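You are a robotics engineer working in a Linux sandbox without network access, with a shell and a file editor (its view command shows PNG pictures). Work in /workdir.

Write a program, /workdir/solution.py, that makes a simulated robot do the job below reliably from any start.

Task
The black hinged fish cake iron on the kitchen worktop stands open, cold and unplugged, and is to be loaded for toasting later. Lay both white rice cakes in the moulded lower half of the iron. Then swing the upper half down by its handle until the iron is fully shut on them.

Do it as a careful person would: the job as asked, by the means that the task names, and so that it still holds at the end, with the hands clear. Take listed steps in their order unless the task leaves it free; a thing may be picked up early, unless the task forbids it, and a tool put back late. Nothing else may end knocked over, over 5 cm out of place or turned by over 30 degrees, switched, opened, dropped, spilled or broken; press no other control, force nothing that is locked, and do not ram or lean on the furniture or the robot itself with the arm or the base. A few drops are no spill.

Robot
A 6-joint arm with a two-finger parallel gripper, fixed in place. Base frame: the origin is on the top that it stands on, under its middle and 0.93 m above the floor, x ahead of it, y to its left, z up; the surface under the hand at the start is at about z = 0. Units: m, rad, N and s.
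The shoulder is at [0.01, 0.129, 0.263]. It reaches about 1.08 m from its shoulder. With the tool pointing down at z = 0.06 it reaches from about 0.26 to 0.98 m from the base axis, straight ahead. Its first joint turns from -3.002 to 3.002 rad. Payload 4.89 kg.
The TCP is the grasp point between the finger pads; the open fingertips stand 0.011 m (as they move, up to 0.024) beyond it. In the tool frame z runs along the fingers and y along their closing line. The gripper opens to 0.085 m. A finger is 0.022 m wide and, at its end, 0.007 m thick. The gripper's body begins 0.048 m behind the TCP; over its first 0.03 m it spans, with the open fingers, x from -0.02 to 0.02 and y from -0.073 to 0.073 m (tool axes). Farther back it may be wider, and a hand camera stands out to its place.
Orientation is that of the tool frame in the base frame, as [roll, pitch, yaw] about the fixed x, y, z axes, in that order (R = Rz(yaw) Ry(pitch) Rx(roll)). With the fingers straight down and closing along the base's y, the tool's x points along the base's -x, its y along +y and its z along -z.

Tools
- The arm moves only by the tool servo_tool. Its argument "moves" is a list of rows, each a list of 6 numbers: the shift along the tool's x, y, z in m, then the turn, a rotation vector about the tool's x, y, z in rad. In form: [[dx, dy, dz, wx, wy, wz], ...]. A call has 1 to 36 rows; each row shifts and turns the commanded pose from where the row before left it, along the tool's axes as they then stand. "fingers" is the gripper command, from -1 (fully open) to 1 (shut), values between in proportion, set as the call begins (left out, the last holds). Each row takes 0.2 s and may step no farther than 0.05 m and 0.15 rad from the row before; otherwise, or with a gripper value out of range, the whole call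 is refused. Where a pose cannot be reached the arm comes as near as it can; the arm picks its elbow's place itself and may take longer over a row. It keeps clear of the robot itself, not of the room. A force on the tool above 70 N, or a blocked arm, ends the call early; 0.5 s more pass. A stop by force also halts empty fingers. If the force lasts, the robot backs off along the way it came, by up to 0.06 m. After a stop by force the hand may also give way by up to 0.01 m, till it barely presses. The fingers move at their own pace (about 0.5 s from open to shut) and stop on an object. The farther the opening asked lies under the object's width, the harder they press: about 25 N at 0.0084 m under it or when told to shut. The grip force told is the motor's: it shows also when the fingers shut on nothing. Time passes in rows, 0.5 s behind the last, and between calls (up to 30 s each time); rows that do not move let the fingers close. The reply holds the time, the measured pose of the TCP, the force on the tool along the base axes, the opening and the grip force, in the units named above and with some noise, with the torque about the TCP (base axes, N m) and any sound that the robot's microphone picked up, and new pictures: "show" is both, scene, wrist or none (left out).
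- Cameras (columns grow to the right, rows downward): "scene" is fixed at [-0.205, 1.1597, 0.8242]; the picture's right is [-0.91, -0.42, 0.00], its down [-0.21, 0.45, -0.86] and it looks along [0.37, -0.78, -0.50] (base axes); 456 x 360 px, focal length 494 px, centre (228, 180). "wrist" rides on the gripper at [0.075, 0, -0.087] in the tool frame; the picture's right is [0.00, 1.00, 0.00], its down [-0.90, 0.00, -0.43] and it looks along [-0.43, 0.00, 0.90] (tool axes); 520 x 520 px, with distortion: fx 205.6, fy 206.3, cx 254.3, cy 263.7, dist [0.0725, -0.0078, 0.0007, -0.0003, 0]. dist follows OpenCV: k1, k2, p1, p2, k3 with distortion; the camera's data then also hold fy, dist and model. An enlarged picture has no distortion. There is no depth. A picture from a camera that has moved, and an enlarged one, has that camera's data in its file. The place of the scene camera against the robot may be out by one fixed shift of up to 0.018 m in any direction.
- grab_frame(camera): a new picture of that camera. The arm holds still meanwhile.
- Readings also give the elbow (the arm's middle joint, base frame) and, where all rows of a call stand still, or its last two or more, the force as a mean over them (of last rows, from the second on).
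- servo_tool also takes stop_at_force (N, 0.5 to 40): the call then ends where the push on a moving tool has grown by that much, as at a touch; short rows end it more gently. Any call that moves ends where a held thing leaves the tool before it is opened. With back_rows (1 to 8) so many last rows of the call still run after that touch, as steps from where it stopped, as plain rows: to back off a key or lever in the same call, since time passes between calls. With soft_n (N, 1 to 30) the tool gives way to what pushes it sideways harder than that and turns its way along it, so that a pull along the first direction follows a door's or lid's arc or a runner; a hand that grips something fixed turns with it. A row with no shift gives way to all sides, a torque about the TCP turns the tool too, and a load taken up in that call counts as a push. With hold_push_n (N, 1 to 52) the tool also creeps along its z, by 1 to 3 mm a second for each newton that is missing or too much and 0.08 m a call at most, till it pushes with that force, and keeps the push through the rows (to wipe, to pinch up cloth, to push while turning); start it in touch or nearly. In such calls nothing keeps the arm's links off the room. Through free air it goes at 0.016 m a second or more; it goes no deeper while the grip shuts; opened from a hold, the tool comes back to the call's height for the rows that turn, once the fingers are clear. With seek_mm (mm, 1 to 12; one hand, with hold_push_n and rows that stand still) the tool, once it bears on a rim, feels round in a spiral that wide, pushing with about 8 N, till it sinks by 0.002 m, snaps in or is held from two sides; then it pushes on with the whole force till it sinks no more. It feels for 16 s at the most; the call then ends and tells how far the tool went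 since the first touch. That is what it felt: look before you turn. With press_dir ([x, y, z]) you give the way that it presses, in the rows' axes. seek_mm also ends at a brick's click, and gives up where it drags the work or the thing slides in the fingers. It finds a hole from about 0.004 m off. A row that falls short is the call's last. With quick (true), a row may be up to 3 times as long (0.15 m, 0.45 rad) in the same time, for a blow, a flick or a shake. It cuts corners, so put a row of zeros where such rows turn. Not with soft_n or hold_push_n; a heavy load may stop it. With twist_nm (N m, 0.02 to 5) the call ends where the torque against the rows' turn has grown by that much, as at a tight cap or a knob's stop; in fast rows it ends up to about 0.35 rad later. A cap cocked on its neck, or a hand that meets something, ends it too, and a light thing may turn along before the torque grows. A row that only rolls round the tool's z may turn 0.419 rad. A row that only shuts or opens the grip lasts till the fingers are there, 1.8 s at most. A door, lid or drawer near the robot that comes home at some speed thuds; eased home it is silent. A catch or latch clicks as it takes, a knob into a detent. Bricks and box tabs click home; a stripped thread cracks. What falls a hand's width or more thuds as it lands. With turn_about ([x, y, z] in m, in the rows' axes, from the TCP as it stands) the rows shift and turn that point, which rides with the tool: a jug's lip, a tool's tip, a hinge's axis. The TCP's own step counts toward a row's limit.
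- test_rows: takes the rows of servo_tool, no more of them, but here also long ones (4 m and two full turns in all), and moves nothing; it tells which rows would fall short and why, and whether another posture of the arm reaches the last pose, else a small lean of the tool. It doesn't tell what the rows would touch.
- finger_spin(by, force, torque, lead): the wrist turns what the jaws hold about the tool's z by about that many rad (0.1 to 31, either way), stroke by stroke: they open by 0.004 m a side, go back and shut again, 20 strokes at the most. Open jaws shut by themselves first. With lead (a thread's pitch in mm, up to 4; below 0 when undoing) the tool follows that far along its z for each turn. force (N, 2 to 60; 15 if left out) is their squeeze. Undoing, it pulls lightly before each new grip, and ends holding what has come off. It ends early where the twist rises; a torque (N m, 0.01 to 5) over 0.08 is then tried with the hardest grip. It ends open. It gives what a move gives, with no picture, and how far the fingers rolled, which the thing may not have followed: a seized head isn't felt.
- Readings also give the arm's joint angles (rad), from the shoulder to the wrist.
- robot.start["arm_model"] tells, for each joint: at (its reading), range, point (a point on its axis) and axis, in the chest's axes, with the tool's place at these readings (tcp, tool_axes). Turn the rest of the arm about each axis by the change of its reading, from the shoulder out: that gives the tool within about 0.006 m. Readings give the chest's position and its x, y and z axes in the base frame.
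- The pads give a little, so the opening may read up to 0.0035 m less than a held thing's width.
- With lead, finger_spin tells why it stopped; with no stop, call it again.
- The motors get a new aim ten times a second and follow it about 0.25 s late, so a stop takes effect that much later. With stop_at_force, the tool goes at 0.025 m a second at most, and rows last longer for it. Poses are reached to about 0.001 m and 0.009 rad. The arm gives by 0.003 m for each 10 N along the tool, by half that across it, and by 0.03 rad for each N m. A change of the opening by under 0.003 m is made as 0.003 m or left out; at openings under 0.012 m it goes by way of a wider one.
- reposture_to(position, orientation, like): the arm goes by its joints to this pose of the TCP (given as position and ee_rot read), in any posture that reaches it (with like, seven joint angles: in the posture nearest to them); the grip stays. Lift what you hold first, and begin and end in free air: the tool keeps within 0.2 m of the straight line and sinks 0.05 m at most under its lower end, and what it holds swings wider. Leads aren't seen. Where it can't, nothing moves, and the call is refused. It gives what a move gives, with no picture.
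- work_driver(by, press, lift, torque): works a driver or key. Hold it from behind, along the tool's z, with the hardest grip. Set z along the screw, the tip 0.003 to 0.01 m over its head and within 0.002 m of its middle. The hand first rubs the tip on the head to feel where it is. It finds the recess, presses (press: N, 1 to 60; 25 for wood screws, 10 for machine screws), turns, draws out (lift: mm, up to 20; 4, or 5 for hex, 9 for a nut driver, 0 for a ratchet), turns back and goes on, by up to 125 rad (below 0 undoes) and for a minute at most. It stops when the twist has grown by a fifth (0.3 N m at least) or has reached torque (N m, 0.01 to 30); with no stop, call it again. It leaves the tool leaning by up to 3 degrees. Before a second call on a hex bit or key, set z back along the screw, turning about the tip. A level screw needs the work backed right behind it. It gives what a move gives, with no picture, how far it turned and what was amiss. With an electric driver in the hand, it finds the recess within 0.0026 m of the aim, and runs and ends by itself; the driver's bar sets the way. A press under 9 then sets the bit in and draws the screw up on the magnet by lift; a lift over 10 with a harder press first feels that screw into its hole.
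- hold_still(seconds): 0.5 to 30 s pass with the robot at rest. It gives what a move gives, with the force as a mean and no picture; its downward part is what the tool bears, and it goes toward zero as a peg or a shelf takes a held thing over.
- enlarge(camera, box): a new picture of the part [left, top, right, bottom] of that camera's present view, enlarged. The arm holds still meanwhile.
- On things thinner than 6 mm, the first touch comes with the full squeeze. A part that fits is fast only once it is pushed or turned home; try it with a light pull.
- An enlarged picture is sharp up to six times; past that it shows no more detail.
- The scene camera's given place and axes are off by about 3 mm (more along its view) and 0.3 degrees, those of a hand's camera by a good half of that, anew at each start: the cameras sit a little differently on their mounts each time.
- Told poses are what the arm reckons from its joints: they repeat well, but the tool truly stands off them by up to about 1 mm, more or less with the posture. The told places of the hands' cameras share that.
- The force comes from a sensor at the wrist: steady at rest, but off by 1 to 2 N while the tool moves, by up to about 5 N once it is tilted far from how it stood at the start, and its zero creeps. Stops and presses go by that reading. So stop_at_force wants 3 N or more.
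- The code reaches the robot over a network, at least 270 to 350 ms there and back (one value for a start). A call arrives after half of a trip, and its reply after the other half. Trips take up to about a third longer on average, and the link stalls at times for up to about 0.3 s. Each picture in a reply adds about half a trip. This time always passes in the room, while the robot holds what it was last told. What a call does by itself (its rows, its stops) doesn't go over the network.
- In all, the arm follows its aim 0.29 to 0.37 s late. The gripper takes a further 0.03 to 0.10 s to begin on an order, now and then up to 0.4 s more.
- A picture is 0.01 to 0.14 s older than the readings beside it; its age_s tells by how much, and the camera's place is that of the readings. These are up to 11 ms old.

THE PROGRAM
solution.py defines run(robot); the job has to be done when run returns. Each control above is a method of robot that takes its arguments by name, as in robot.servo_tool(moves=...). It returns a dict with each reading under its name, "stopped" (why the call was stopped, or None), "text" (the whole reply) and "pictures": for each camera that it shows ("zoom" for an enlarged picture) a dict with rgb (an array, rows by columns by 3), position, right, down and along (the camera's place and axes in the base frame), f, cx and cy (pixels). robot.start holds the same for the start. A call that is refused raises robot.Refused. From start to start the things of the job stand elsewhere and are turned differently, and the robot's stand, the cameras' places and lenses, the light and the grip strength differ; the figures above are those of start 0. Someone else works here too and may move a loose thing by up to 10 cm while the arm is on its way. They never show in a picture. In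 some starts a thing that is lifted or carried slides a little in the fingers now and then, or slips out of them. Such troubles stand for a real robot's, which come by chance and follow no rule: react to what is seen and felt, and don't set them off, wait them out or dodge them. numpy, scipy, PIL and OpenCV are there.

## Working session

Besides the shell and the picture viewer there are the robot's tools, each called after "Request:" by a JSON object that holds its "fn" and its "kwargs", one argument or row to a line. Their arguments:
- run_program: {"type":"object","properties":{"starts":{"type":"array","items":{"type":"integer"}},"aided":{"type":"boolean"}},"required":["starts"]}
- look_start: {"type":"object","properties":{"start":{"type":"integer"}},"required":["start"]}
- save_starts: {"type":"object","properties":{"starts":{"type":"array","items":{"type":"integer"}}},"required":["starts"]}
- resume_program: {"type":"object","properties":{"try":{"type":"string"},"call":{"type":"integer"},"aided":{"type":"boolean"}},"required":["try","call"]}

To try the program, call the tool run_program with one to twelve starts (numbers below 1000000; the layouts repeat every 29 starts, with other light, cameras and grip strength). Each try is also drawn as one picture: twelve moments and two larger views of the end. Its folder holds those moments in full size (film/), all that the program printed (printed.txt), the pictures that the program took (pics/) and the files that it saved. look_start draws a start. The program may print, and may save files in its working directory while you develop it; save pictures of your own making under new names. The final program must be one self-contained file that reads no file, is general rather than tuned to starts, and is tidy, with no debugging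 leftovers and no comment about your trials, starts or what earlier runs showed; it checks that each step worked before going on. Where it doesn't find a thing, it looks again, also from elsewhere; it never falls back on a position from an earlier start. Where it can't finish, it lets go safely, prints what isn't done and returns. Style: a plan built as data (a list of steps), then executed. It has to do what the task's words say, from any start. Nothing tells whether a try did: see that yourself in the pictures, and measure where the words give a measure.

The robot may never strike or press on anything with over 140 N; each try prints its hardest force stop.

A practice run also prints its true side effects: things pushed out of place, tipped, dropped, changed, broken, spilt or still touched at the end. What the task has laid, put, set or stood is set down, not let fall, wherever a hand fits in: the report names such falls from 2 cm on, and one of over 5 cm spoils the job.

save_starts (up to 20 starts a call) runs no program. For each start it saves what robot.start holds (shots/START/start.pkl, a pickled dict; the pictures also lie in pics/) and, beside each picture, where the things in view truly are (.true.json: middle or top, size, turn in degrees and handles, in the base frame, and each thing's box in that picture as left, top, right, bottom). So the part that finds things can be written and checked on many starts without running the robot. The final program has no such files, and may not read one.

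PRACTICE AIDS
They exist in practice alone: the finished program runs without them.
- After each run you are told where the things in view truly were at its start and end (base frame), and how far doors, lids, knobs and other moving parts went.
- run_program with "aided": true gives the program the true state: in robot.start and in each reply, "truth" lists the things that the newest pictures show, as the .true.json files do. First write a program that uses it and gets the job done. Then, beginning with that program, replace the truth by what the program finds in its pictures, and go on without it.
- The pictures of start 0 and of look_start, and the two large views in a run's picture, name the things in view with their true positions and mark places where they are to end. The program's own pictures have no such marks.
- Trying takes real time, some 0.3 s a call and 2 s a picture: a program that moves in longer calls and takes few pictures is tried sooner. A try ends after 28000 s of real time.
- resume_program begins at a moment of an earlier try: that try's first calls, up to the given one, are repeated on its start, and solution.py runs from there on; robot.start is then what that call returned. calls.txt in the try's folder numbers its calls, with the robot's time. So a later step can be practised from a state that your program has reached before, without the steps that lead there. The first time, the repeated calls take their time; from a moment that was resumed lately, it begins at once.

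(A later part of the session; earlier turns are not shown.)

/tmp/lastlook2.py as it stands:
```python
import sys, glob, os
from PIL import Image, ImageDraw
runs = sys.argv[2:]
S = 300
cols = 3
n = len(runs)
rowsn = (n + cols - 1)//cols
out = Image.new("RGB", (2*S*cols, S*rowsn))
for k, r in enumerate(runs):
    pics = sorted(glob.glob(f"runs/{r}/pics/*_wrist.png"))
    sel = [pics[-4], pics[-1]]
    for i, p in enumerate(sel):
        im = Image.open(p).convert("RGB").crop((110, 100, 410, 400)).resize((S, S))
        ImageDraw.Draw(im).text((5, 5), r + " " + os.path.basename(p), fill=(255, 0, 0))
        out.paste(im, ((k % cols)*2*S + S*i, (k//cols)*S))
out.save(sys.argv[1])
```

View /tmp/last_b.png

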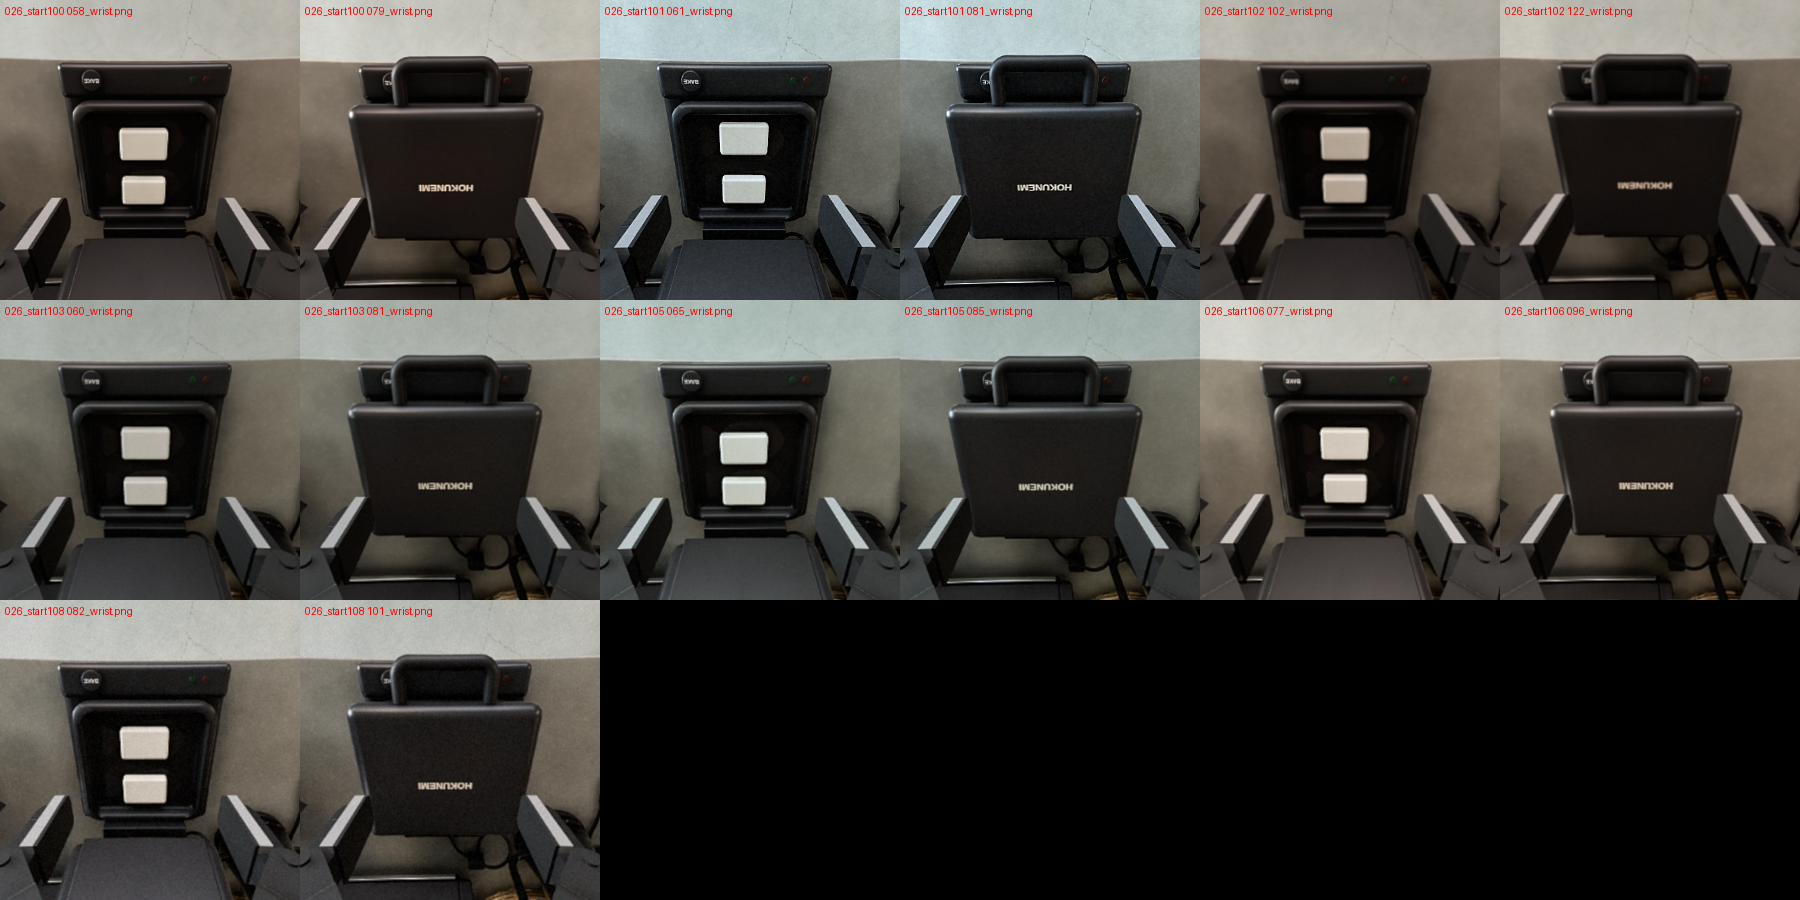

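Request:
{"fn": "run_program", "kwargs": {
  "starts": [110,111,112,113,114,115,116,117,118,119],
  "aided": false
}}

```text
start 110: the program ran to its end; ended at 174 s after 85 calls; force stops 0; side effects: none; picture: runs/027_start110/film.png
truly, at the start (base frame, m): rice cake middle [0.304, 0.445, 0.008], turned -135.0 degrees; fish cake iron top [0.247, 0.29, 0.038], turned -135.0 degrees; rice cake middle [0.36, 0.545, 0.008], turned 107.0 degrees; fish cake iron lid middle [0.333, 0.205, 0.168], turned to 100.0 degrees (shut 0.0, open 100.0); left wall cupboard door middle [0.467, 0.171, 0.76], turned to 0.0 degrees (shut 0.0, open 92.0); kettle lid middle [0.504, 0.306, 0.174], turned -135.0 degrees
truly, at the end (base frame, m): rice cake middle [0.226, 0.311, 0.046], turned -135.0 degrees; fish cake iron top [0.247, 0.29, 0.038], turned -135.0 degrees; rice cake middle [0.271, 0.265, 0.046], turned 45.0 degrees; fish cake iron lid middle [0.244, 0.294, 0.078], turned to -0.0 degrees (shut 0.0, open 100.0); fish cake iron bake button middle [0.129, 0.323, 0.042], slid to -0.0 (shut 0.0, open 0.003); fish cake iron middle [0.24, 0.297, 0.035], turned -135.0 degrees; fish cake iron cord middle [0.4, 0.215, 0.03]; kettle lid middle [0.504, 0.306, 0.174], turned -135.0 degrees; toaster oven door middle [0.364, 0.05, 0.123], turned to -0.0 degrees (shut 0.0, open 88.0); electric kettle middle [0.5, 0.302, 0.092], turned -135.0 degrees; fish cake iron plug middle [0.445, 0.177, 0.015], turned -135.0 degrees; kettle base middle [0.504, 0.306, 0.006], turned -135.0 degrees; kettle base cord middle [0.516, 0.418, 0.008]; electric kettle switch middle [0.556, 0.358, 0.029], turned to 0.1 degrees (shut 0.0, open 18.0); toaster oven heat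 dial middle [0.228, -0.074, 0.16], turned to 0.0 degrees (shut 0.0, open 210.0); toaster oven timer dial middle [0.228, -0.074, 0.08], turned to 0.0 degrees (shut 0.0, open 270.0)
truly, parts that move: fish cake iron lid turns from 0 (shut) to 100 (open) degrees: 100 at the start, -0 to 100 on the way, -0 at the end; left wall cupboard door turns from 0 (shut) to 92 (open) degrees: 0 at the start, 0 to 0 on the way, 0 at the end; fish cake iron bake button slides from 0 (shut) to 3 (open) mm: -0 at the start, -0 to -0 on the way, -0 at the end; toaster oven door turns from 0 (shut) to 88 (open) degrees: -0 at the start, -0 to -0 on the way, -0 at the end; electric kettle switch turns from 0 (shut) to 18 (open) degrees: 0.1 at the start, 0.1 to 0.1 on the way, 0.1 at the end; toaster oven heat dial turns from 0 (shut) to 210 (open) degrees: 0 at the start, 0 to 0 on the way, 0 at the end; toaster oven timer dial turns from 0 (shut) to 270 (open) degrees: 0 at the start, 0 to 0 on the way, 0 at the end; toaster oven crumb tray slides from 0 (shut) to 150 (open) mm: 0 at the start, 0 to 0 on the way, 0 at the end
done: find the iron and the rice cakes
done: lay the first rice cake in the mould
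done: lay the second rice cake in the mould
done: swing the lid shut by its handle and take the hand clear

start 111: the program ran to its end; ended at 173 s after 80 calls; force stops 0; side effects: none; picture: runs/027_start111/film.png
truly, at the start (base frame, m): rice cake middle [0.342, 0.427, 0.008], turned -131.0 degrees; fish cake iron top [0.247, 0.29, 0.038], turned -135.0 degrees; rice cake middle [0.327, 0.519, 0.008], turned -162.0 degrees; fish cake iron lid middle [0.333, 0.205, 0.168], turned to 100.0 degrees (shut 0.0, open 100.0); kettle lid middle [0.504, 0.306, 0.174], turned -135.0 degrees; toaster oven door middle [0.364, 0.05, 0.123], turned to -0.0 degrees (shut 0.0, open 88.0); fish cake iron cord middle [0.4, 0.215, 0.03]; fish cake iron middle [0.24, 0.297, 0.035], turned -135.0 degrees; electric kettle middle [0.5, 0.302, 0.092], turned -135.0 degrees; fish cake iron plug middle [0.445, 0.177, 0.015], turned -135.0 degrees; fish cake iron bake button middle [0.129, 0.323, 0.042], slid to -0.0 (shut 0.0, open 0.003); toaster oven heat dial middle [0.228, -0.074, 0.16], turned to 0.0 degrees (shut 0.0, open 210.0); kettle base middle [0.504, 0.306, 0.006], turned -135.0 degrees; electric kettle switch middle [0.556, 0.358, 0.029], turned to 0.1 degrees (shut 0.0, open 18.0); left wall cupboard door middle [0.467, 0.171, 0.76], turned to 0.0 degrees (shut 0.0, open 92.0); kettle base cord middle [0.516, 0.418, 0.008]
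truly, at the end (base frame, m): rice cake middle [0.22, 0.314, 0.046], turned -135.0 degrees; fish cake iron top [0.248, 0.29, 0.038], turned -135.0 degrees; rice cake middle [0.269, 0.266, 0.046], turned -135.0 degrees; fish cake iron lid middle [0.244, 0.294, 0.078], turned to -0.0 degrees (shut 0.0, open 100.0); fish cake iron bake button middle [0.129, 0.323, 0.042], slid to -0.0 (shut 0.0, open 0.003); fish cake iron middle [0.24, 0.297, 0.035], turned -135.0 degrees; fish cake iron cord middle [0.4, 0.215, 0.03]; kettle lid middle [0.504, 0.306, 0.174], turned -135.0 degrees; toaster oven door middle [0.364, 0.05, 0.123], turned to -0.0 degrees (shut 0.0, open 88.0); electric kettle middle [0.5, 0.302, 0.092], turned -135.0 degrees; fish cake iron plug middle [0.445, 0.177, 0.015], turned -135.0 degrees; kettle base middle [0.504, 0.306, 0.006], turned -135.0 degrees; kettle base cord middle [0.516, 0.418, 0.008]; electric kettle switch middle [0.556, 0.358, 0.029], turned to 0.1 degrees (shut 0.0, open 18.0); toaster oven heat dial middle [0.228, -0.074, 0.16], turned to 0.0 degrees (shut 0.0, open 210.0); toaster oven timer dial middle [0.228, -0.074, 0.08], turned to 0.0 degrees (shut 0.0, open 270.0)
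truly, parts that move: fish cake iron lid turns from 0 (shut) to 100 (open) degrees: 100 at the start, -0 to 100 on the way, -0 at the end; toaster oven door turns from 0 (shut) to 88 (open) degrees: -0 at the start, -0 to -0 on the way, -0 at the end; fish cake iron bake button slides from 0 (shut) to 3 (open) mm: -0 at the start, -0 to -0 on the way, -0 at the end; toaster oven heat dial turns from 0 (shut) to 210 (open) degrees: 0 at the start, 0 to 0 on the way, 0 at the end; electric kettle switch turns from 0 (shut) to 18 (open) degrees: 0.1 at the start, 0.1 to 0.1 on the way, 0.1 at the end; left wall cupboard door turns from 0 (shut) to 92 (open) degrees: 0 at the start, 0 to 0 on the way, 0 at the end; toaster oven timer dial turns from 0 (shut) to 270 (open) degrees: 0 at the start, 0 to 0 on the way, 0 at the end; toaster oven crumb tray slides from 0 (shut) to 150 (open) mm: 0 at the start, 0 to 0 on the way, 0 at the end
done: find the iron and the rice cakes
done: lay the first rice cake in the mould
done: lay the second rice cake in the mould
done: swing the lid shut by its handle and take the hand clear

start 112: the program ran to its end; ended at 126 s after 63 calls; force stops 0; side effects: none; picture: runs/027_start112/film.png
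truly, at the start (base frame, m): rice cake middle [0.37, 0.415, 0.008], turned 59.0 degrees; fish cake iron top [0.247, 0.29, 0.038], turned -135.0 degrees; rice cake middle [0.354, 0.516, 0.008], turned -135.0 degrees; fish cake iron lid middle [0.333, 0.205, 0.168], turned to 100.0 degrees (shut 0.0, open 100.0); fish cake iron bake button middle [0.129, 0.323, 0.042], slid to -0.0 (shut 0.0, open 0.003)
truly, at the end (base frame, m): rice cake middle [0.224, 0.314, 0.046], turned 45.0 degrees; fish cake iron top [0.247, 0.29, 0.038], turned -135.0 degrees; rice cake middle [0.273, 0.265, 0.046], turned -135.0 degrees; fish cake iron lid middle [0.244, 0.294, 0.078], turned to -0.0 degrees (shut 0.0, open 100.0); fish cake iron bake button middle [0.129, 0.323, 0.042], slid to -0.0 (shut 0.0, open 0.003); fish cake iron middle [0.24, 0.297, 0.035], turned -135.0 degrees; fish cake iron cord middle [0.4, 0.215, 0.03]; kettle lid middle [0.504, 0.306, 0.174], turned -135.0 degrees; toaster oven door middle [0.364, 0.05, 0.123], turned to -0.0 degrees (shut 0.0, open 88.0); electric kettle middle [0.5, 0.302, 0.092], turned -135.0 degrees; fish cake iron plug middle [0.445, 0.177, 0.015], turned -135.0 degrees; kettle base middle [0.504, 0.306, 0.006], turned -135.0 degrees; kettle base cord middle [0.516, 0.418, 0.008]; electric kettle switch middle [0.556, 0.358, 0.029], turned to 0.1 degrees (shut 0.0, open 18.0); toaster oven heat dial middle [0.228, -0.074, 0.16], turned to 0.0 degrees (shut 0.0, open 210.0); toaster oven timer dial middle [0.228, -0.074, 0.08], turned to 0.0 degrees (shut 0.0, open 270.0)
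truly, parts that move: fish cake iron lid turns from 0 (shut) to 100 (open) degrees: 100 at the start, -0 to 100 on the way, -0 at the end; fish cake iron bake button slides from 0 (shut) to 3 (open) mm: -0 at the start, -0 to -0 on the way, -0 at the end; toaster oven door turns from 0 (shut) to 88 (open) degrees: -0 at the start, -0 to -0 on the way, -0 at the end; electric kettle switch turns from 0 (shut) to 18 (open) degrees: 0.1 at the start, 0.1 to 0.1 on the way, 0.1 at the end; toaster oven heat dial turns from 0 (shut) to 210 (open) degrees: 0 at the start, 0 to 0 on the way, 0 at the end; toaster oven timer dial turns from 0 (shut) to 270 (open) degrees: 0 at the start, 0 to 0 on the way, 0 at the end; toaster oven crumb tray slides from 0 (shut) to 150 (open) mm: 0 at the start, 0 to 0 on the way, 0 at the end
done: find the iron and the rice cakes
done: lay the first rice cake in the mould
done: lay the second rice cake in the mould
done: swing the lid shut by its handle and take the hand clear

start 113: the program ran to its end; ended at 159 s after 75 calls; force stops 0; side effects: none; picture: runs/027_start113/film.png
truly, at the start (base frame, m): rice cake middle [0.369, 0.403, 0.008], turned -7.0 degrees; fish cake iron top [0.247, 0.29, 0.038], turned -135.0 degrees; rice cake middle [0.301, 0.48, 0.008], turned -82.0 degrees; fish cake iron lid middle [0.333, 0.205, 0.168], turned to 100.0 degrees (shut 0.0, open 100.0); kettle lid middle [0.504, 0.306, 0.174], turned -135.0 degrees; toaster oven door middle [0.364, 0.05, 0.123], turned to -0.0 degrees (shut 0.0, open 88.0); fish cake iron cord middle [0.4, 0.215, 0.03]; fish cake iron middle [0.24, 0.297, 0.035], turned -135.0 degrees; electric kettle middle [0.5, 0.302, 0.092],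 turned -135.0 degrees; fish cake iron bake button middle [0.129, 0.323, 0.042], slid to -0.0 (shut 0.0, open 0.003); toaster oven heat dial middle [0.228, -0.074, 0.16], turned to 0.0 degrees (shut 0.0, open 210.0); kettle base middle [0.504, 0.306, 0.006], turned -135.0 degrees; left wall cupboard door middle [0.467, 0.171, 0.76], turned to 0.0 degrees (shut 0.0, open 92.0); electric kettle switch middle [0.556, 0.358, 0.029], turned to 0.1 degrees (shut 0.0, open 18.0); kettle base cord middle [0.516, 0.418, 0.008]
truly, at the end (base frame, m): rice cake middle [0.272, 0.267, 0.046], turned 45.0 degrees; fish cake iron top [0.247, 0.29, 0.038], turned -135.0 degrees; rice cake middle [0.223, 0.315, 0.046], turned -134.0 degrees; fish cake iron lid middle [0.243, 0.294, 0.078], turned to -0.0 degrees (shut 0.0, open 100.0); fish cake iron bake button middle [0.129, 0.322, 0.042], slid to -0.0 (shut 0.0, open 0.003); fish cake iron middle [0.24, 0.297, 0.035], turned -135.0 degrees; fish cake iron cord middle [0.4, 0.215, 0.03]; kettle lid middle [0.504, 0.306, 0.174], turned -135.0 degrees; electric kettle middle [0.5, 0.302, 0.092], turned -135.0 degrees; toaster oven door middle [0.364, 0.05, 0.123], turned to -0.0 degrees (shut 0.0, open 88.0); fish cake iron plug middle [0.445, 0.177, 0.015], turned -135.0 degrees; kettle base middle [0.504, 0.306, 0.006], turned -135.0 degrees; kettle base cord middle [0.516, 0.418, 0.008]; electric kettle switch middle [0.556, 0.358, 0.029], turned to 0.1 degrees (shut 0.0, open 18.0); toaster oven heat dial middle [0.228, -0.074, 0.16], turned to 0.0 degrees (shut 0.0, open 210.0); toaster oven timer dial middle [0.228, -0.074, 0.08], turned to 0.0 degrees (shut 0.0, open 270.0)
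truly, parts that move: fish cake iron lid turns from 0 (shut) to 100 (open) degrees: 100 at the start, -0 to 100 on the way, -0 at the end; toaster oven door turns from 0 (shut) to 88 (open) degrees: -0 at the start, -0 to -0 on the way, -0 at the end; fish cake iron bake button slides from 0 (shut) to 3 (open) mm: -0 at the start, -0 to -0 on the way, -0 at the end; toaster oven heat dial turns from 0 (shut) to 210 (open) degrees: 0 at the start, 0 to 0 on the way, 0 at the end; left wall cupboard door turns from 0 (shut) to 92 (open) degrees: 0 at the start, 0 to 0 on the way, 0 at the end; electric kettle switch turns from 0 (shut) to 18 (open) degrees: 0.1 at the start, 0.1 to 0.1 on the way, 0.1 at the end; toaster oven timer dial turns from 0 (shut) to 270 (open) degrees: 0 at the start, 0 to 0 on the way, 0 at the end; toaster oven crumb tray slides from 0 (shut) to 150 (open) mm: 0 at the start, 0 to 0 on the way, 0 at the end
done: find the iron and the rice cakes
  trouble: the rice cake is no longer where it was seen
done: lay the first rice cake in the mould
done: lay the second rice cake in the mould
done: swing the lid shut by its handle and take the hand clear

start 114: the program ran to its end; ended at 251 s after 112 calls; force stops 0; side effects: none; picture: runs/027_start114/film.png
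truly, at the start (base frame, m): rice cake middle [0.312, 0.441, 0.008], turned 52.0 degrees; fish cake iron top [0.247, 0.29, 0.038], turned -135.0 degrees; rice cake middle [0.373, 0.552, 0.008], turned 142.0 degrees; fish cake iron lid middle [0.333, 0.205, 0.168], turned to 100.0 degrees (shut 0.0, open 100.0)
truly, at the end (base frame, m): rice cake middle [0.226, 0.311, 0.046], turned 45.0 degrees; fish cake iron top [0.248, 0.289, 0.038], turned -135.0 degrees; fish cake iron lid middle [0.244, 0.293, 0.078], turned to -0.0 degrees (shut 0.0, open 100.0); fish cake iron bake button middle [0.13, 0.323, 0.042], slid to -0.0 (shut 0.0, open 0.003); fish cake iron middle [0.241, 0.297, 0.035], turned -135.0 degrees; fish cake iron cord middle [0.4, 0.215, 0.03]; kettle lid middle [0.504, 0.306, 0.174], turned -135.0 degrees; toaster oven door middle [0.364, 0.05, 0.123], turned to -0.0 degrees (shut 0.0, open 88.0); electric kettle middle [0.5, 0.302, 0.092], turned -135.0 degrees; fish cake iron plug middle [0.445, 0.177, 0.015], turned -135.0 degrees; kettle base middle [0.504, 0.306, 0.006], turned -135.0 degrees; kettle base cord middle [0.516, 0.418, 0.008]; electric kettle switch middle [0.556, 0.358, 0.029], turned to 0.1 degrees (shut 0.0, open 18.0); toaster oven timer dial middle [0.228, -0.074, 0.08], turned to 0.0 degrees (shut 0.0, open 270.0); toaster oven crumb tray middle [0.427, -0.022, 0.023], slid to 0.0 (shut 0.0, open 0.15)
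truly, parts that move: fish cake iron lid turns from 0 (shut) to 100 (open) degrees: 100 at the start, -0 to 100 on the way, -0 at the end; fish cake iron bake button slides from 0 (shut) to 3 (open) mm: -0 at the start, -0 to -0 on the way, -0 at the end; toaster oven door turns from 0 (shut) to 88 (open) degrees: -0 at the start, -0 to -0 on the way, -0 at the end; electric kettle switch turns from 0 (shut) to 18 (open) degrees: 0.1 at the start, 0.1 to 0.1 on the way, 0.1 at the end; toaster oven heat dial turns from 0 (shut) to 210 (open) degrees: 0 at the start, 0 to 0 on the way, 0 at the end; toaster oven timer dial turns from 0 (shut) to 270 (open) degrees: 0 at the start, 0 to 0 on the way, 0 at the end; toaster oven crumb tray slides from 0 (shut) to 150 (open) mm: 0 at the start, 0 to 0 on the way, 0 at the end
done: find the iron and the rice cakes
done: lay the first rice cake in the mould
  trouble: the rice cake is no longer where it was seen
  trouble: the rice cake slipped out
done: lay the second rice cake in the mould
done: swing the lid shut by its handle and take the hand clear

start 115: the program ran to its end; ended at 133 s after 61 calls; force stops 0; side effects: none; picture: runs/027_start115/film.png
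truly, at the start (base frame, m): rice cake middle [0.327, 0.502, 0.008], turned 139.0 degrees; fish cake iron top [0.247, 0.29, 0.038], turned -135.0 degrees; rice cake middle [0.371, 0.415, 0.008], turned -145.0 degrees; fish cake iron lid middle [0.333, 0.205, 0.168], turned to 100.0 degrees (shut 0.0, open 100.0)
truly, at the end (base frame, m): rice cake middle [0.221, 0.316, 0.046], turned -136.0 degrees; fish cake iron top [0.247, 0.29, 0.038], turned -135.0 degrees; rice cake middle [0.27, 0.268, 0.046], turned -135.0 degrees; fish cake iron lid middle [0.244, 0.294, 0.078], turned to -0.0 degrees (shut 0.0, open 100.0); fish cake iron bake button middle [0.129, 0.323, 0.042], slid to -0.0 (shut 0.0, open 0.003); fish cake iron middle [0.24, 0.297, 0.035], turned -135.0 degrees; fish cake iron cord middle [0.4, 0.215, 0.03]; kettle lid middle [0.504, 0.306, 0.174], turned -135.0 degrees; electric kettle middle [0.5, 0.302, 0.092], turned -135.0 degrees; toaster oven door middle [0.364, 0.05, 0.123], turned to -0.0 degrees (shut 0.0, open 88.0); fish cake iron plug middle [0.445, 0.177, 0.015], turned -135.0 degrees; kettle base middle [0.504, 0.306, 0.006], turned -135.0 degrees; kettle base cord middle [0.516, 0.418, 0.008]; electric kettle switch middle [0.556, 0.358, 0.029], turned to 0.1 degrees (shut 0.0, open 18.0); toaster oven heat dial middle [0.228, -0.074, 0.16], turned to 0.0 degrees (shut 0.0, open 210.0); toaster oven timer dial middle [0.228, -0.074, 0.08], turned to 0.0 degrees (shut 0.0, open 270.0)
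truly, parts that move: fish cake iron lid turns from 0 (shut) to 100 (open) degrees: 100 at the start, -0 to 100 on the way, -0 at the end; fish cake iron bake button slides from 0 (shut) to 3 (open) mm: -0 at the start, -0 to -0 on the way, -0 at the end; toaster oven door turns from 0 (shut) to 88 (open) degrees: -0 at the start, -0 to -0 on the way, -0 at the end; electric kettle switch turns from 0 (shut) to 18 (open) degrees: 0.1 at the start, 0.1 to 0.1 on the way, 0.1 at the end; toaster oven heat dial turns from 0 (shut) to 210 (open) degrees: 0 at the start, 0 to 0 on the way, 0 at the end; toaster oven timer dial turns from 0 (shut) to 270 (open) degrees: 0 at the start, 0 to 0 on the way, 0 at the end; toaster oven crumb tray slides from 0 (shut) to 150 (open) mm: 0 at the start, 0 to 0 on the way, 0 at the end
done: find the iron and the rice cakes
done: lay the first rice cake in the mould
done: lay the second rice cake in the mould
done: swing the lid shut by its handle and take the hand clear

start 116: the program ran to its end; ended at 130 s after 61 calls; force stops 0; side effects: none; picture: runs/027_start116/film.png
truly, at the start (base frame, m): rice cake middle [0.332, 0.457, 0.008], turned 180.0 degrees; fish cake iron top [0.247, 0.29, 0.038], turned -135.0 degrees; rice cake middle [0.416, 0.384, 0.008], turned 41.0 degrees; fish cake iron lid middle [0.333, 0.205, 0.168], turned to 100.0 degrees (shut 0.0, open 100.0); kettle lid middle [0.504, 0.306, 0.174], turned -135.0 degrees
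truly, at the end (base frame, m): rice cake middle [0.274, 0.265, 0.046], turned -135.0 degrees; fish cake iron top [0.247, 0.29, 0.038], turned -135.0 degrees; rice cake middle [0.232, 0.308, 0.046], turned 45.0 degrees; fish cake iron lid middle [0.244, 0.294, 0.078], turned to -0.0 degrees (shut 0.0, open 100.0); fish cake iron bake button middle [0.129, 0.323, 0.042], slid to -0.0 (shut 0.0, open 0.003); fish cake iron middle [0.24, 0.297, 0.035], turned -135.0 degrees; fish cake iron cord middle [0.4, 0.215, 0.03]; kettle lid middle [0.504, 0.306, 0.174], turned -135.0 degrees; electric kettle middle [0.5, 0.302, 0.092], turned -135.0 degrees; toaster oven door middle [0.364, 0.05, 0.123], turned to -0.0 degrees (shut 0.0, open 88.0); fish cake iron plug middle [0.445, 0.177, 0.015], turned -135.0 degrees; kettle base middle [0.504, 0.306, 0.006], turned -135.0 degrees; kettle base cord middle [0.516, 0.418, 0.008]; electric kettle switch middle [0.556, 0.358, 0.029], turned to 0.1 degrees (shut 0.0, open 18.0); toaster oven heat dial middle [0.228, -0.074, 0.16], turned to 0.0 degrees (shut 0.0, open 210.0); toaster oven timer dial middle [0.228, -0.074, 0.08], turned to 0.0 degrees (shut 0.0, open 270.0)
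truly, parts that move: fish cake iron lid turns from 0 (shut) to 100 (open) degrees: 100 at the start, -0 to 100 on the way, -0 at the end; fish cake iron bake button slides from 0 (shut) to 3 (open) mm: -0 at the start, -0 to -0 on the way, -0 at the end; toaster oven door turns from 0 (shut) to 88 (open) degrees: -0 at the start, -0 to -0 on the way, -0 at the end; electric kettle switch turns from 0 (shut) to 18 (open) degrees: 0.1 at the start, 0.1 to 0.1 on the way, 0.1 at the end; toaster oven heat dial turns from 0 (shut) to 210 (open) degrees: 0 at the start, 0 to 0 on the way, 0 at the end; toaster oven timer dial turns from 0 (shut) to 270 (open) degrees: 0 at the start, 0 to 0 on the way, 0 at the end; toaster oven crumb tray slides from 0 (shut) to 150 (open) mm: 0 at the start, 0 to 0 on the way, 0 at the end
done: find the iron and the rice cakes
done: lay the first rice cake in the mould
done: lay the second rice cake in the mould
done: swing the lid shut by its handle and take the hand clear

start 117: the program ran to its end; ended at 200 s after 93 calls; force stops 0; side effects: none; picture: runs/027_start117/film.png
truly, at the start (base frame, m): rice cake middle [0.304, 0.445, 0.008], turned -135.0 degrees; fish cake iron top [0.247, 0.29, 0.038], turned -135.0 degrees; rice cake middle [0.39, 0.404, 0.008], turned -95.0 degrees; fish cake iron lid middle [0.333, 0.205, 0.168], turned to 100.0 degrees (shut 0.0, open 100.0)
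truly, at the end (base frame, m): rice cake middle [0.271, 0.264, 0.046], turned -135.0 degrees; fish cake iron top [0.248, 0.29, 0.038], turned -135.0 degrees; rice cake middle [0.223, 0.313, 0.046], turned -135.0 degrees; fish cake iron lid middle [0.244, 0.294, 0.078], turned to -0.0 degrees (shut 0.0, open 100.0); fish cake iron bake button middle [0.13, 0.323, 0.042], slid to -0.0 (shut 0.0, open 0.003); fish cake iron middle [0.241, 0.297, 0.035], turned -135.0 degrees; fish cake iron cord middle [0.4, 0.215, 0.03]; kettle lid middle [0.504, 0.306, 0.174], turned -135.0 degrees; toaster oven door middle [0.364, 0.05, 0.123], turned to -0.0 degrees (shut 0.0, open 88.0); electric kettle middle [0.5, 0.302, 0.092], turned -135.0 degrees; fish cake iron plug middle [0.445, 0.177, 0.015], turned -135.0 degrees; kettle base middle [0.504, 0.306, 0.006], turned -135.0 degrees; kettle base cord middle [0.516, 0.418, 0.008]; electric kettle switch middle [0.556, 0.358, 0.029], turned to 0.1 degrees (shut 0.0, open 18.0); toaster oven heat dial middle [0.228, -0.074, 0.16], turned to 0.0 degrees (shut 0.0, open 210.0); toaster oven timer dial middle [0.228, -0.074, 0.08], turned to 0.0 degrees (shut 0.0, open 270.0)
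truly, parts that move: fish cake iron lid turns from 0 (shut) to 100 (open) degrees: 100 at the start, -0 to 100 on the way, -0 at the end; fish cake iron bake button slides from 0 (shut) to 3 (open) mm: -0 at the start, -0 to -0 on the way, -0 at the end; toaster oven door turns from 0 (shut) to 88 (open) degrees: -0 at the start, -0 to -0 on the way, -0 at the end; electric kettle switch turns from 0 (shut) to 18 (open) degrees: 0.1 at the start, 0.1 to 0.1 on the way, 0.1 at the end; toaster oven heat dial turns from 0 (shut) to 210 (open) degrees: 0 at the start, 0 to 0 on the way, 0 at the end; toaster oven timer dial turns from 0 (shut) to 270 (open) degrees: 0 at the start, 0 to 0 on the way, 0 at the end; toaster oven crumb tray slides from 0 (shut) to 150 (open) mm: 0 at the start, 0 to 0 on the way, 0 at the end
done: find the iron and the rice cakes
  trouble: the rice cake is no longer where it was seen
done: lay the first rice cake in the mould
done: lay the second rice cake in the mould
done: swing the lid shut by its handle and take the hand clear

start 118: the program ran to its end; ended at 236 s after 112 calls; force stops 0; side effects: none; picture: runs/027_start118/film.png
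truly, at the start (base frame, m): rice cake middle [0.317, 0.509, 0.008], turned 12.0 degrees; fish cake iron top [0.247, 0.29, 0.038], turned -135.0 degrees; rice cake middle [0.415, 0.407, 0.008], turned -58.0 degrees; fish cake iron lid middle [0.333, 0.205, 0.168], turned to 100.0 degrees (shut 0.0, open 100.0); kettle lid middle [0.504, 0.306, 0.174], turned -135.0 degrees; fish cake iron middle [0.24, 0.297, 0.035], turned -135.0 degrees; electric kettle middle [0.5, 0.302, 0.092], turned -135.0 degrees; fish cake iron bake button middle [0.129, 0.323, 0.042], slid to -0.0 (shut 0.0, open 0.003); kettle base cord middle [0.516, 0.418, 0.008]; electric kettle switch middle [0.556, 0.358, 0.029], turned to 0.1 degrees (shut 0.0, open 18.0); fish cake iron cord middle [0.4, 0.215, 0.03]; kettle base middle [0.504, 0.306, 0.006], turned -135.0 degrees
truly, at the end (base frame, m): rice cake middle [0.272, 0.265, 0.046], turned 45.0 degrees; fish cake iron top [0.247, 0.29, 0.038], turned -135.0 degrees; rice cake middle [0.223, 0.314, 0.046], turned -135.0 degrees; fish cake iron lid middle [0.244, 0.294, 0.078], turned to -0.0 degrees (shut 0.0, open 100.0); fish cake iron bake button middle [0.129, 0.323, 0.042], slid to -0.0 (shut 0.0, open 0.003); fish cake iron middle [0.24, 0.297, 0.035], turned -135.0 degrees; fish cake iron cord middle [0.4, 0.215, 0.03]; kettle lid middle [0.504, 0.306, 0.174], turned -135.0 degrees; toaster oven door middle [0.364, 0.05, 0.123], turned to -0.0 degrees (shut 0.0, open 88.0); electric kettle middle [0.5, 0.302, 0.092], turned -135.0 degrees; fish cake iron plug middle [0.445, 0.177, 0.015], turned -135.0 degrees; kettle base middle [0.504, 0.306, 0.006], turned -135.0 degrees; kettle base cord middle [0.516, 0.418, 0.008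]; electric kettle switch middle [0.556, 0.358, 0.029], turned to 0.1 degrees (shut 0.0, open 18.0); toaster oven heat dial middle [0.228, -0.074, 0.16], turned to 0.0 degrees (shut 0.0, open 210.0); toaster oven timer dial middle [0.228, -0.074, 0.08], turned to 0.0 degrees (shut 0.0, open 270.0)
truly, parts that move: fish cake iron lid turns from 0 (shut) to 100 (open) degrees: 100 at the start, -0 to 100 on the way, -0 at the end; fish cake iron bake button slides from 0 (shut) to 3 (open) mm: -0 at the start, -0 to -0 on the way, -0 at the end; electric kettle switch turns from 0 (shut) to 18 (open) degrees: 0.1 at the start, 0.1 to 0.1 on the way, 0.1 at the end; toaster oven door turns from 0 (shut) to 88 (open) degrees: -0 at the start, -0 to -0 on the way, -0 at the end; toaster oven heat dial turns from 0 (shut) to 210 (open) degrees: 0 at the start, 0 to 0 on the way, 0 at the end; toaster oven timer dial turns from 0 (shut) to 270 (open) degrees: 0 at the start, 0 to 0 on the way, 0 at the end; toaster oven crumb tray slides from 0 (shut) to 150 (open) mm: 0 at the start, 0 to 0 on the way, 0 at the end
done: find the iron and the rice cakes
done: lay the first rice cake in the mould
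  trouble: the rice cake is no longer where it was seen
done: lay the second rice cake in the mould
done: swing the lid shut by its handle and take the hand clear

start 119: the program ran to its end; ended at 133 s after 65 calls; force stops 0; side effects: none; picture: runs/027_start119/film.png
truly, at the start (base frame, m): rice cake middle [0.326, 0.46, 0.008], turned 173.0 degrees; fish cake iron top [0.247, 0.29, 0.038], turned -135.0 degrees; rice cake middle [0.388, 0.384, 0.008], turned -28.0 degrees; fish cake iron lid middle [0.333, 0.205, 0.168], turned to 100.0 degrees (shut 0.0, open 100.0)
truly, at the end (base frame, m): rice cake middle [0.244, 0.262, 0.046], turned -135.0 degrees; fish cake iron top [0.248, 0.29, 0.038], turned -135.0 degrees; rice cake middle [0.225, 0.312, 0.046], turned 45.0 degrees; fish cake iron lid middle [0.244, 0.294, 0.078], turned to -0.0 degrees (shut 0.0, open 100.0); fish cake iron bake button middle [0.13, 0.323, 0.042], slid to -0.0 (shut 0.0, open 0.003); fish cake iron middle [0.241, 0.297, 0.035], turned -135.0 degrees; fish cake iron cord middle [0.4, 0.215, 0.03]; kettle lid middle [0.504, 0.306, 0.174], turned -135.0 degrees; toaster oven door middle [0.364, 0.05, 0.123], turned to -0.0 degrees (shut 0.0, open 88.0); electric kettle middle [0.5, 0.302, 0.092], turned -135.0 degrees; fish cake iron plug middle [0.445, 0.177, 0.015], turned -135.0 degrees; kettle base middle [0.504, 0.306, 0.006], turned -135.0 degrees; kettle base cord middle [0.516, 0.418, 0.008]; electric kettle switch middle [0.556, 0.358, 0.029], turned to 0.1 degrees (shut 0.0, open 18.0); toaster oven heat dial middle [0.228, -0.074, 0.16], turned to 0.0 degrees (shut 0.0, open 210.0); toaster oven timer dial middle [0.228, -0.074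, 0.08], turned to 0.0 degrees (shut 0.0, open 270.0)
truly, parts that move: fish cake iron lid turns from 0 (shut) to 100 (open) degrees: 100 at the start, -0 to 100 on the way, -0 at the end; fish cake iron bake button slides from 0 (shut) to 3 (open) mm: -0 at the start, -0 to -0 on the way, -0 at the end; toaster oven door turns from 0 (shut) to 88 (open) degrees: -0 at the start, -0 to -0 on the way, -0 at the end; electric kettle switch turns from 0 (shut) to 18 (open) degrees: 0.1 at the start, 0.1 to 0.1 on the way, 0.1 at the end; toaster oven heat dial turns from 0 (shut) to 210 (open) degrees: 0 at the start, 0 to 0 on the way, 0 at the end; toaster oven timer dial turns from 0 (shut) to 270 (open) degrees: 0 at the start, 0 to 0 on the way, 0 at the end; toaster oven crumb tray slides from 0 (shut) to 150 (open) mm: 0 at the start, 0 to 0 on the way, 0 at the end
done: find the iron and the rice cakes
done: lay the first rice cake in the mould
done: lay the second rice cake in the mould
done: swing the lid shut by its handle and take the hand clear
```

```bash
cd /workdir && python /tmp/lastlook2.py /tmp/last_c.png 027_start110 027_start111 027_start112 027_start113 027_start114 027_start115 027_start116 027_start117 027_start118 027_start119
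```

```text
(no output)
```

View /tmp/last_c.png

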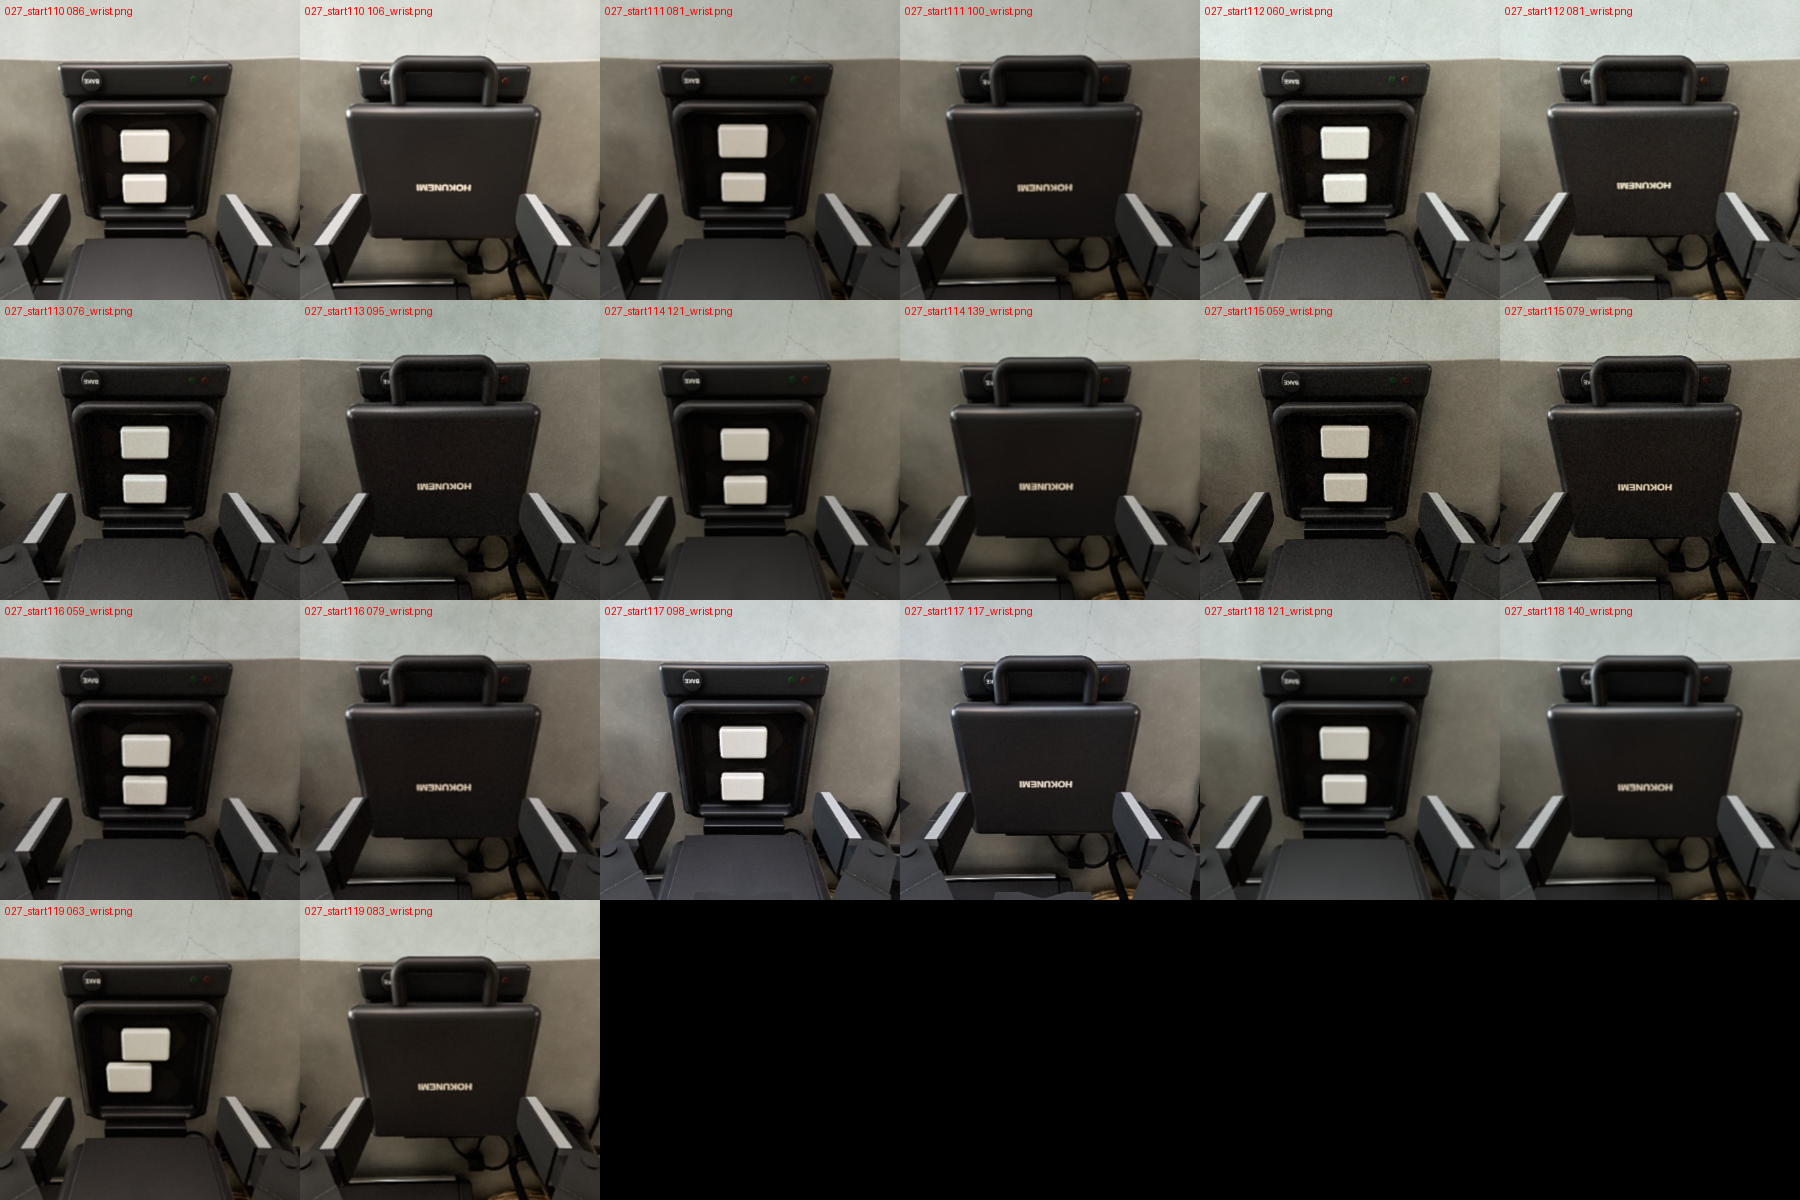

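```bash
cd /workdir && cat > /tmp/allpics.py <<'EOF'
import sys, glob, os
from PIL import Image, ImageDraw
r = sys.argv[2]
pics = sorted(glob.glob(f"runs/{r}/pics/*_wrist.png"))
lo, hi = int(sys.argv[3]), int(sys.argv[4])
pics = [p for p in pics if lo <= int(os.path.basename(p)[:3]) <= hi]
S=400; cols=4
out = Image.new("RGB", (S*cols, S*((len(pics)+cols-1)//cols)))
for k,p in enumerate(pics):
    im = Image.open(p).convert("RGB").resize((S,S))
    ImageDraw.Draw(im).text((5,5), os.path.basename(p), fill=(255,0,0))
    out.paste(im, ((k%cols)*S, (k//cols)*S))
out.save(sys.argv[1])
EOF
python /tmp/allpics.py /tmp/p119.png 027_start119 6 70; cat runs/027_start119/calls.txt | tr '\n' ';'; echo; grep -n "def mould_beds" -A40 solution.py | head -120; grep -n "def slide_in" -A25 solution.py
```

```text
1 0.2 s grab_frame;2 0.7 s grab_frame;3 5.3 s enlarge;4 5.8 s enlarge;5 6.8 s test_rows;6 11.1 s servo_tool;7 11.4 s grab_frame;8 13.8 s test_rows;9 16.4 s servo_tool;10 16.7 s grab_frame;11 19.9 s test_rows;12 25.3 s servo_tool;13 26.6 s servo_tool;14 26.9 s grab_frame;15 30.4 s servo_tool;16 32.3 s servo_tool;17 33.6 s servo_tool;18 34.1 s test_rows;19 37.0 s servo_tool;20 37.4 s test_rows;21 38.7 s servo_tool;22 39.0 s grab_frame;23 43.1 s servo_tool;24 45.0 s servo_tool;25 47.0 s servo_tool;26 47.4 s test_rows;27 54.3 s servo_tool;28 54.6 s grab_frame;29 56.4 s test_rows;30 59.1 s servo_tool;31 59.4 s grab_frame;32 61.6 s test_rows;33 66.4 s servo_tool;34 67.7 s servo_tool;35 68.0 s grab_frame;36 71.6 s servo_tool;37 73.7 s servo_tool;38 75.0 s servo_tool;39 75.4 s test_rows;40 78.1 s servo_tool;41 78.4 s test_rows;42 80.5 s servo_tool;43 80.8 s grab_frame;44 84.5 s servo_tool;45 86.5 s servo_tool;46 88.2 s servo_tool;47 88.6 s test_rows;48 95.3 s servo_tool;49 95.6 s grab_frame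;50 97.4 s test_rows;51 99.9 s servo_tool;52 100.2 s grab_frame;53 101.7 s test_rows;54 105.8 s servo_tool;55 106.2 s grab_frame;56 106.7 s test_rows;57 110.0 s servo_tool;58 112.1 s servo_tool;59 120.0 s servo_tool;60 123.9 s servo_tool;61 125.8 s servo_tool;62 127.7 s servo_tool;63 128.1 s test_rows;64 132.2 s servo_tool;65 132.5 s grab_frame;
665:def slide_in(view, tool, load):
666-    """How far a held cake is seen to have slid between the pads; it may have pivoted there too."""
667-    freedom = np.kron(np.eye(2), tool[:3, :3]) * [0.01, 0.002, 0.005, 0.08, 0.15, 0.12]
668-    held = tool @ load
669-    fits = [fit_outline([view], pose(held[:3, 3], turn(tool[:3, 1], pivot) @ held[:3, :3]),
670-                        cake_outline([]), -1, freedom, (0.012, 0.008, 0.005, 0.003, 0.002))
671-            for pivot in np.radians([0, 25, -25])]
672-    fit = max(fits, key=lambda fit: fit.support - 0.1 * gap(fit.frame, held)[1])
673-    return (fit.frame[:3, 3] - held[:3, 3]) * (fit.support > 0.6)
674-
675-
676-def find_cakes(views, room):
677-    """Fits of up to two cakes in and around the iron, the surest first."""
678-    solids = [box._replace(half=box.half - 0.002) for box in room.solids]
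679-    fits = []
680-    for seed in cake_seeds(views, room.iron[:3, 3], 0.42, 7):
681-        if sum(fit.support > 0.82 for fit in fits) >= 2:
682-            break
683-        if any(cake_box(fit.frame).distance(seed) < 0.003 for fit in fits):
684-            continue
685-        fit = cake_at(views, seed, room.iron, solids)
686-        if fit.support > 0.55 and is_white(views, fit.frame):
687-            fits.append(fit)
688-    distinct = []
689-    for fit in sorted(fits, key=lambda fit: -fit.support):
690-        if all(cake_box(other.frame).distance(fit.frame[:3, 3]) > 0.005 for other in distinct):
```

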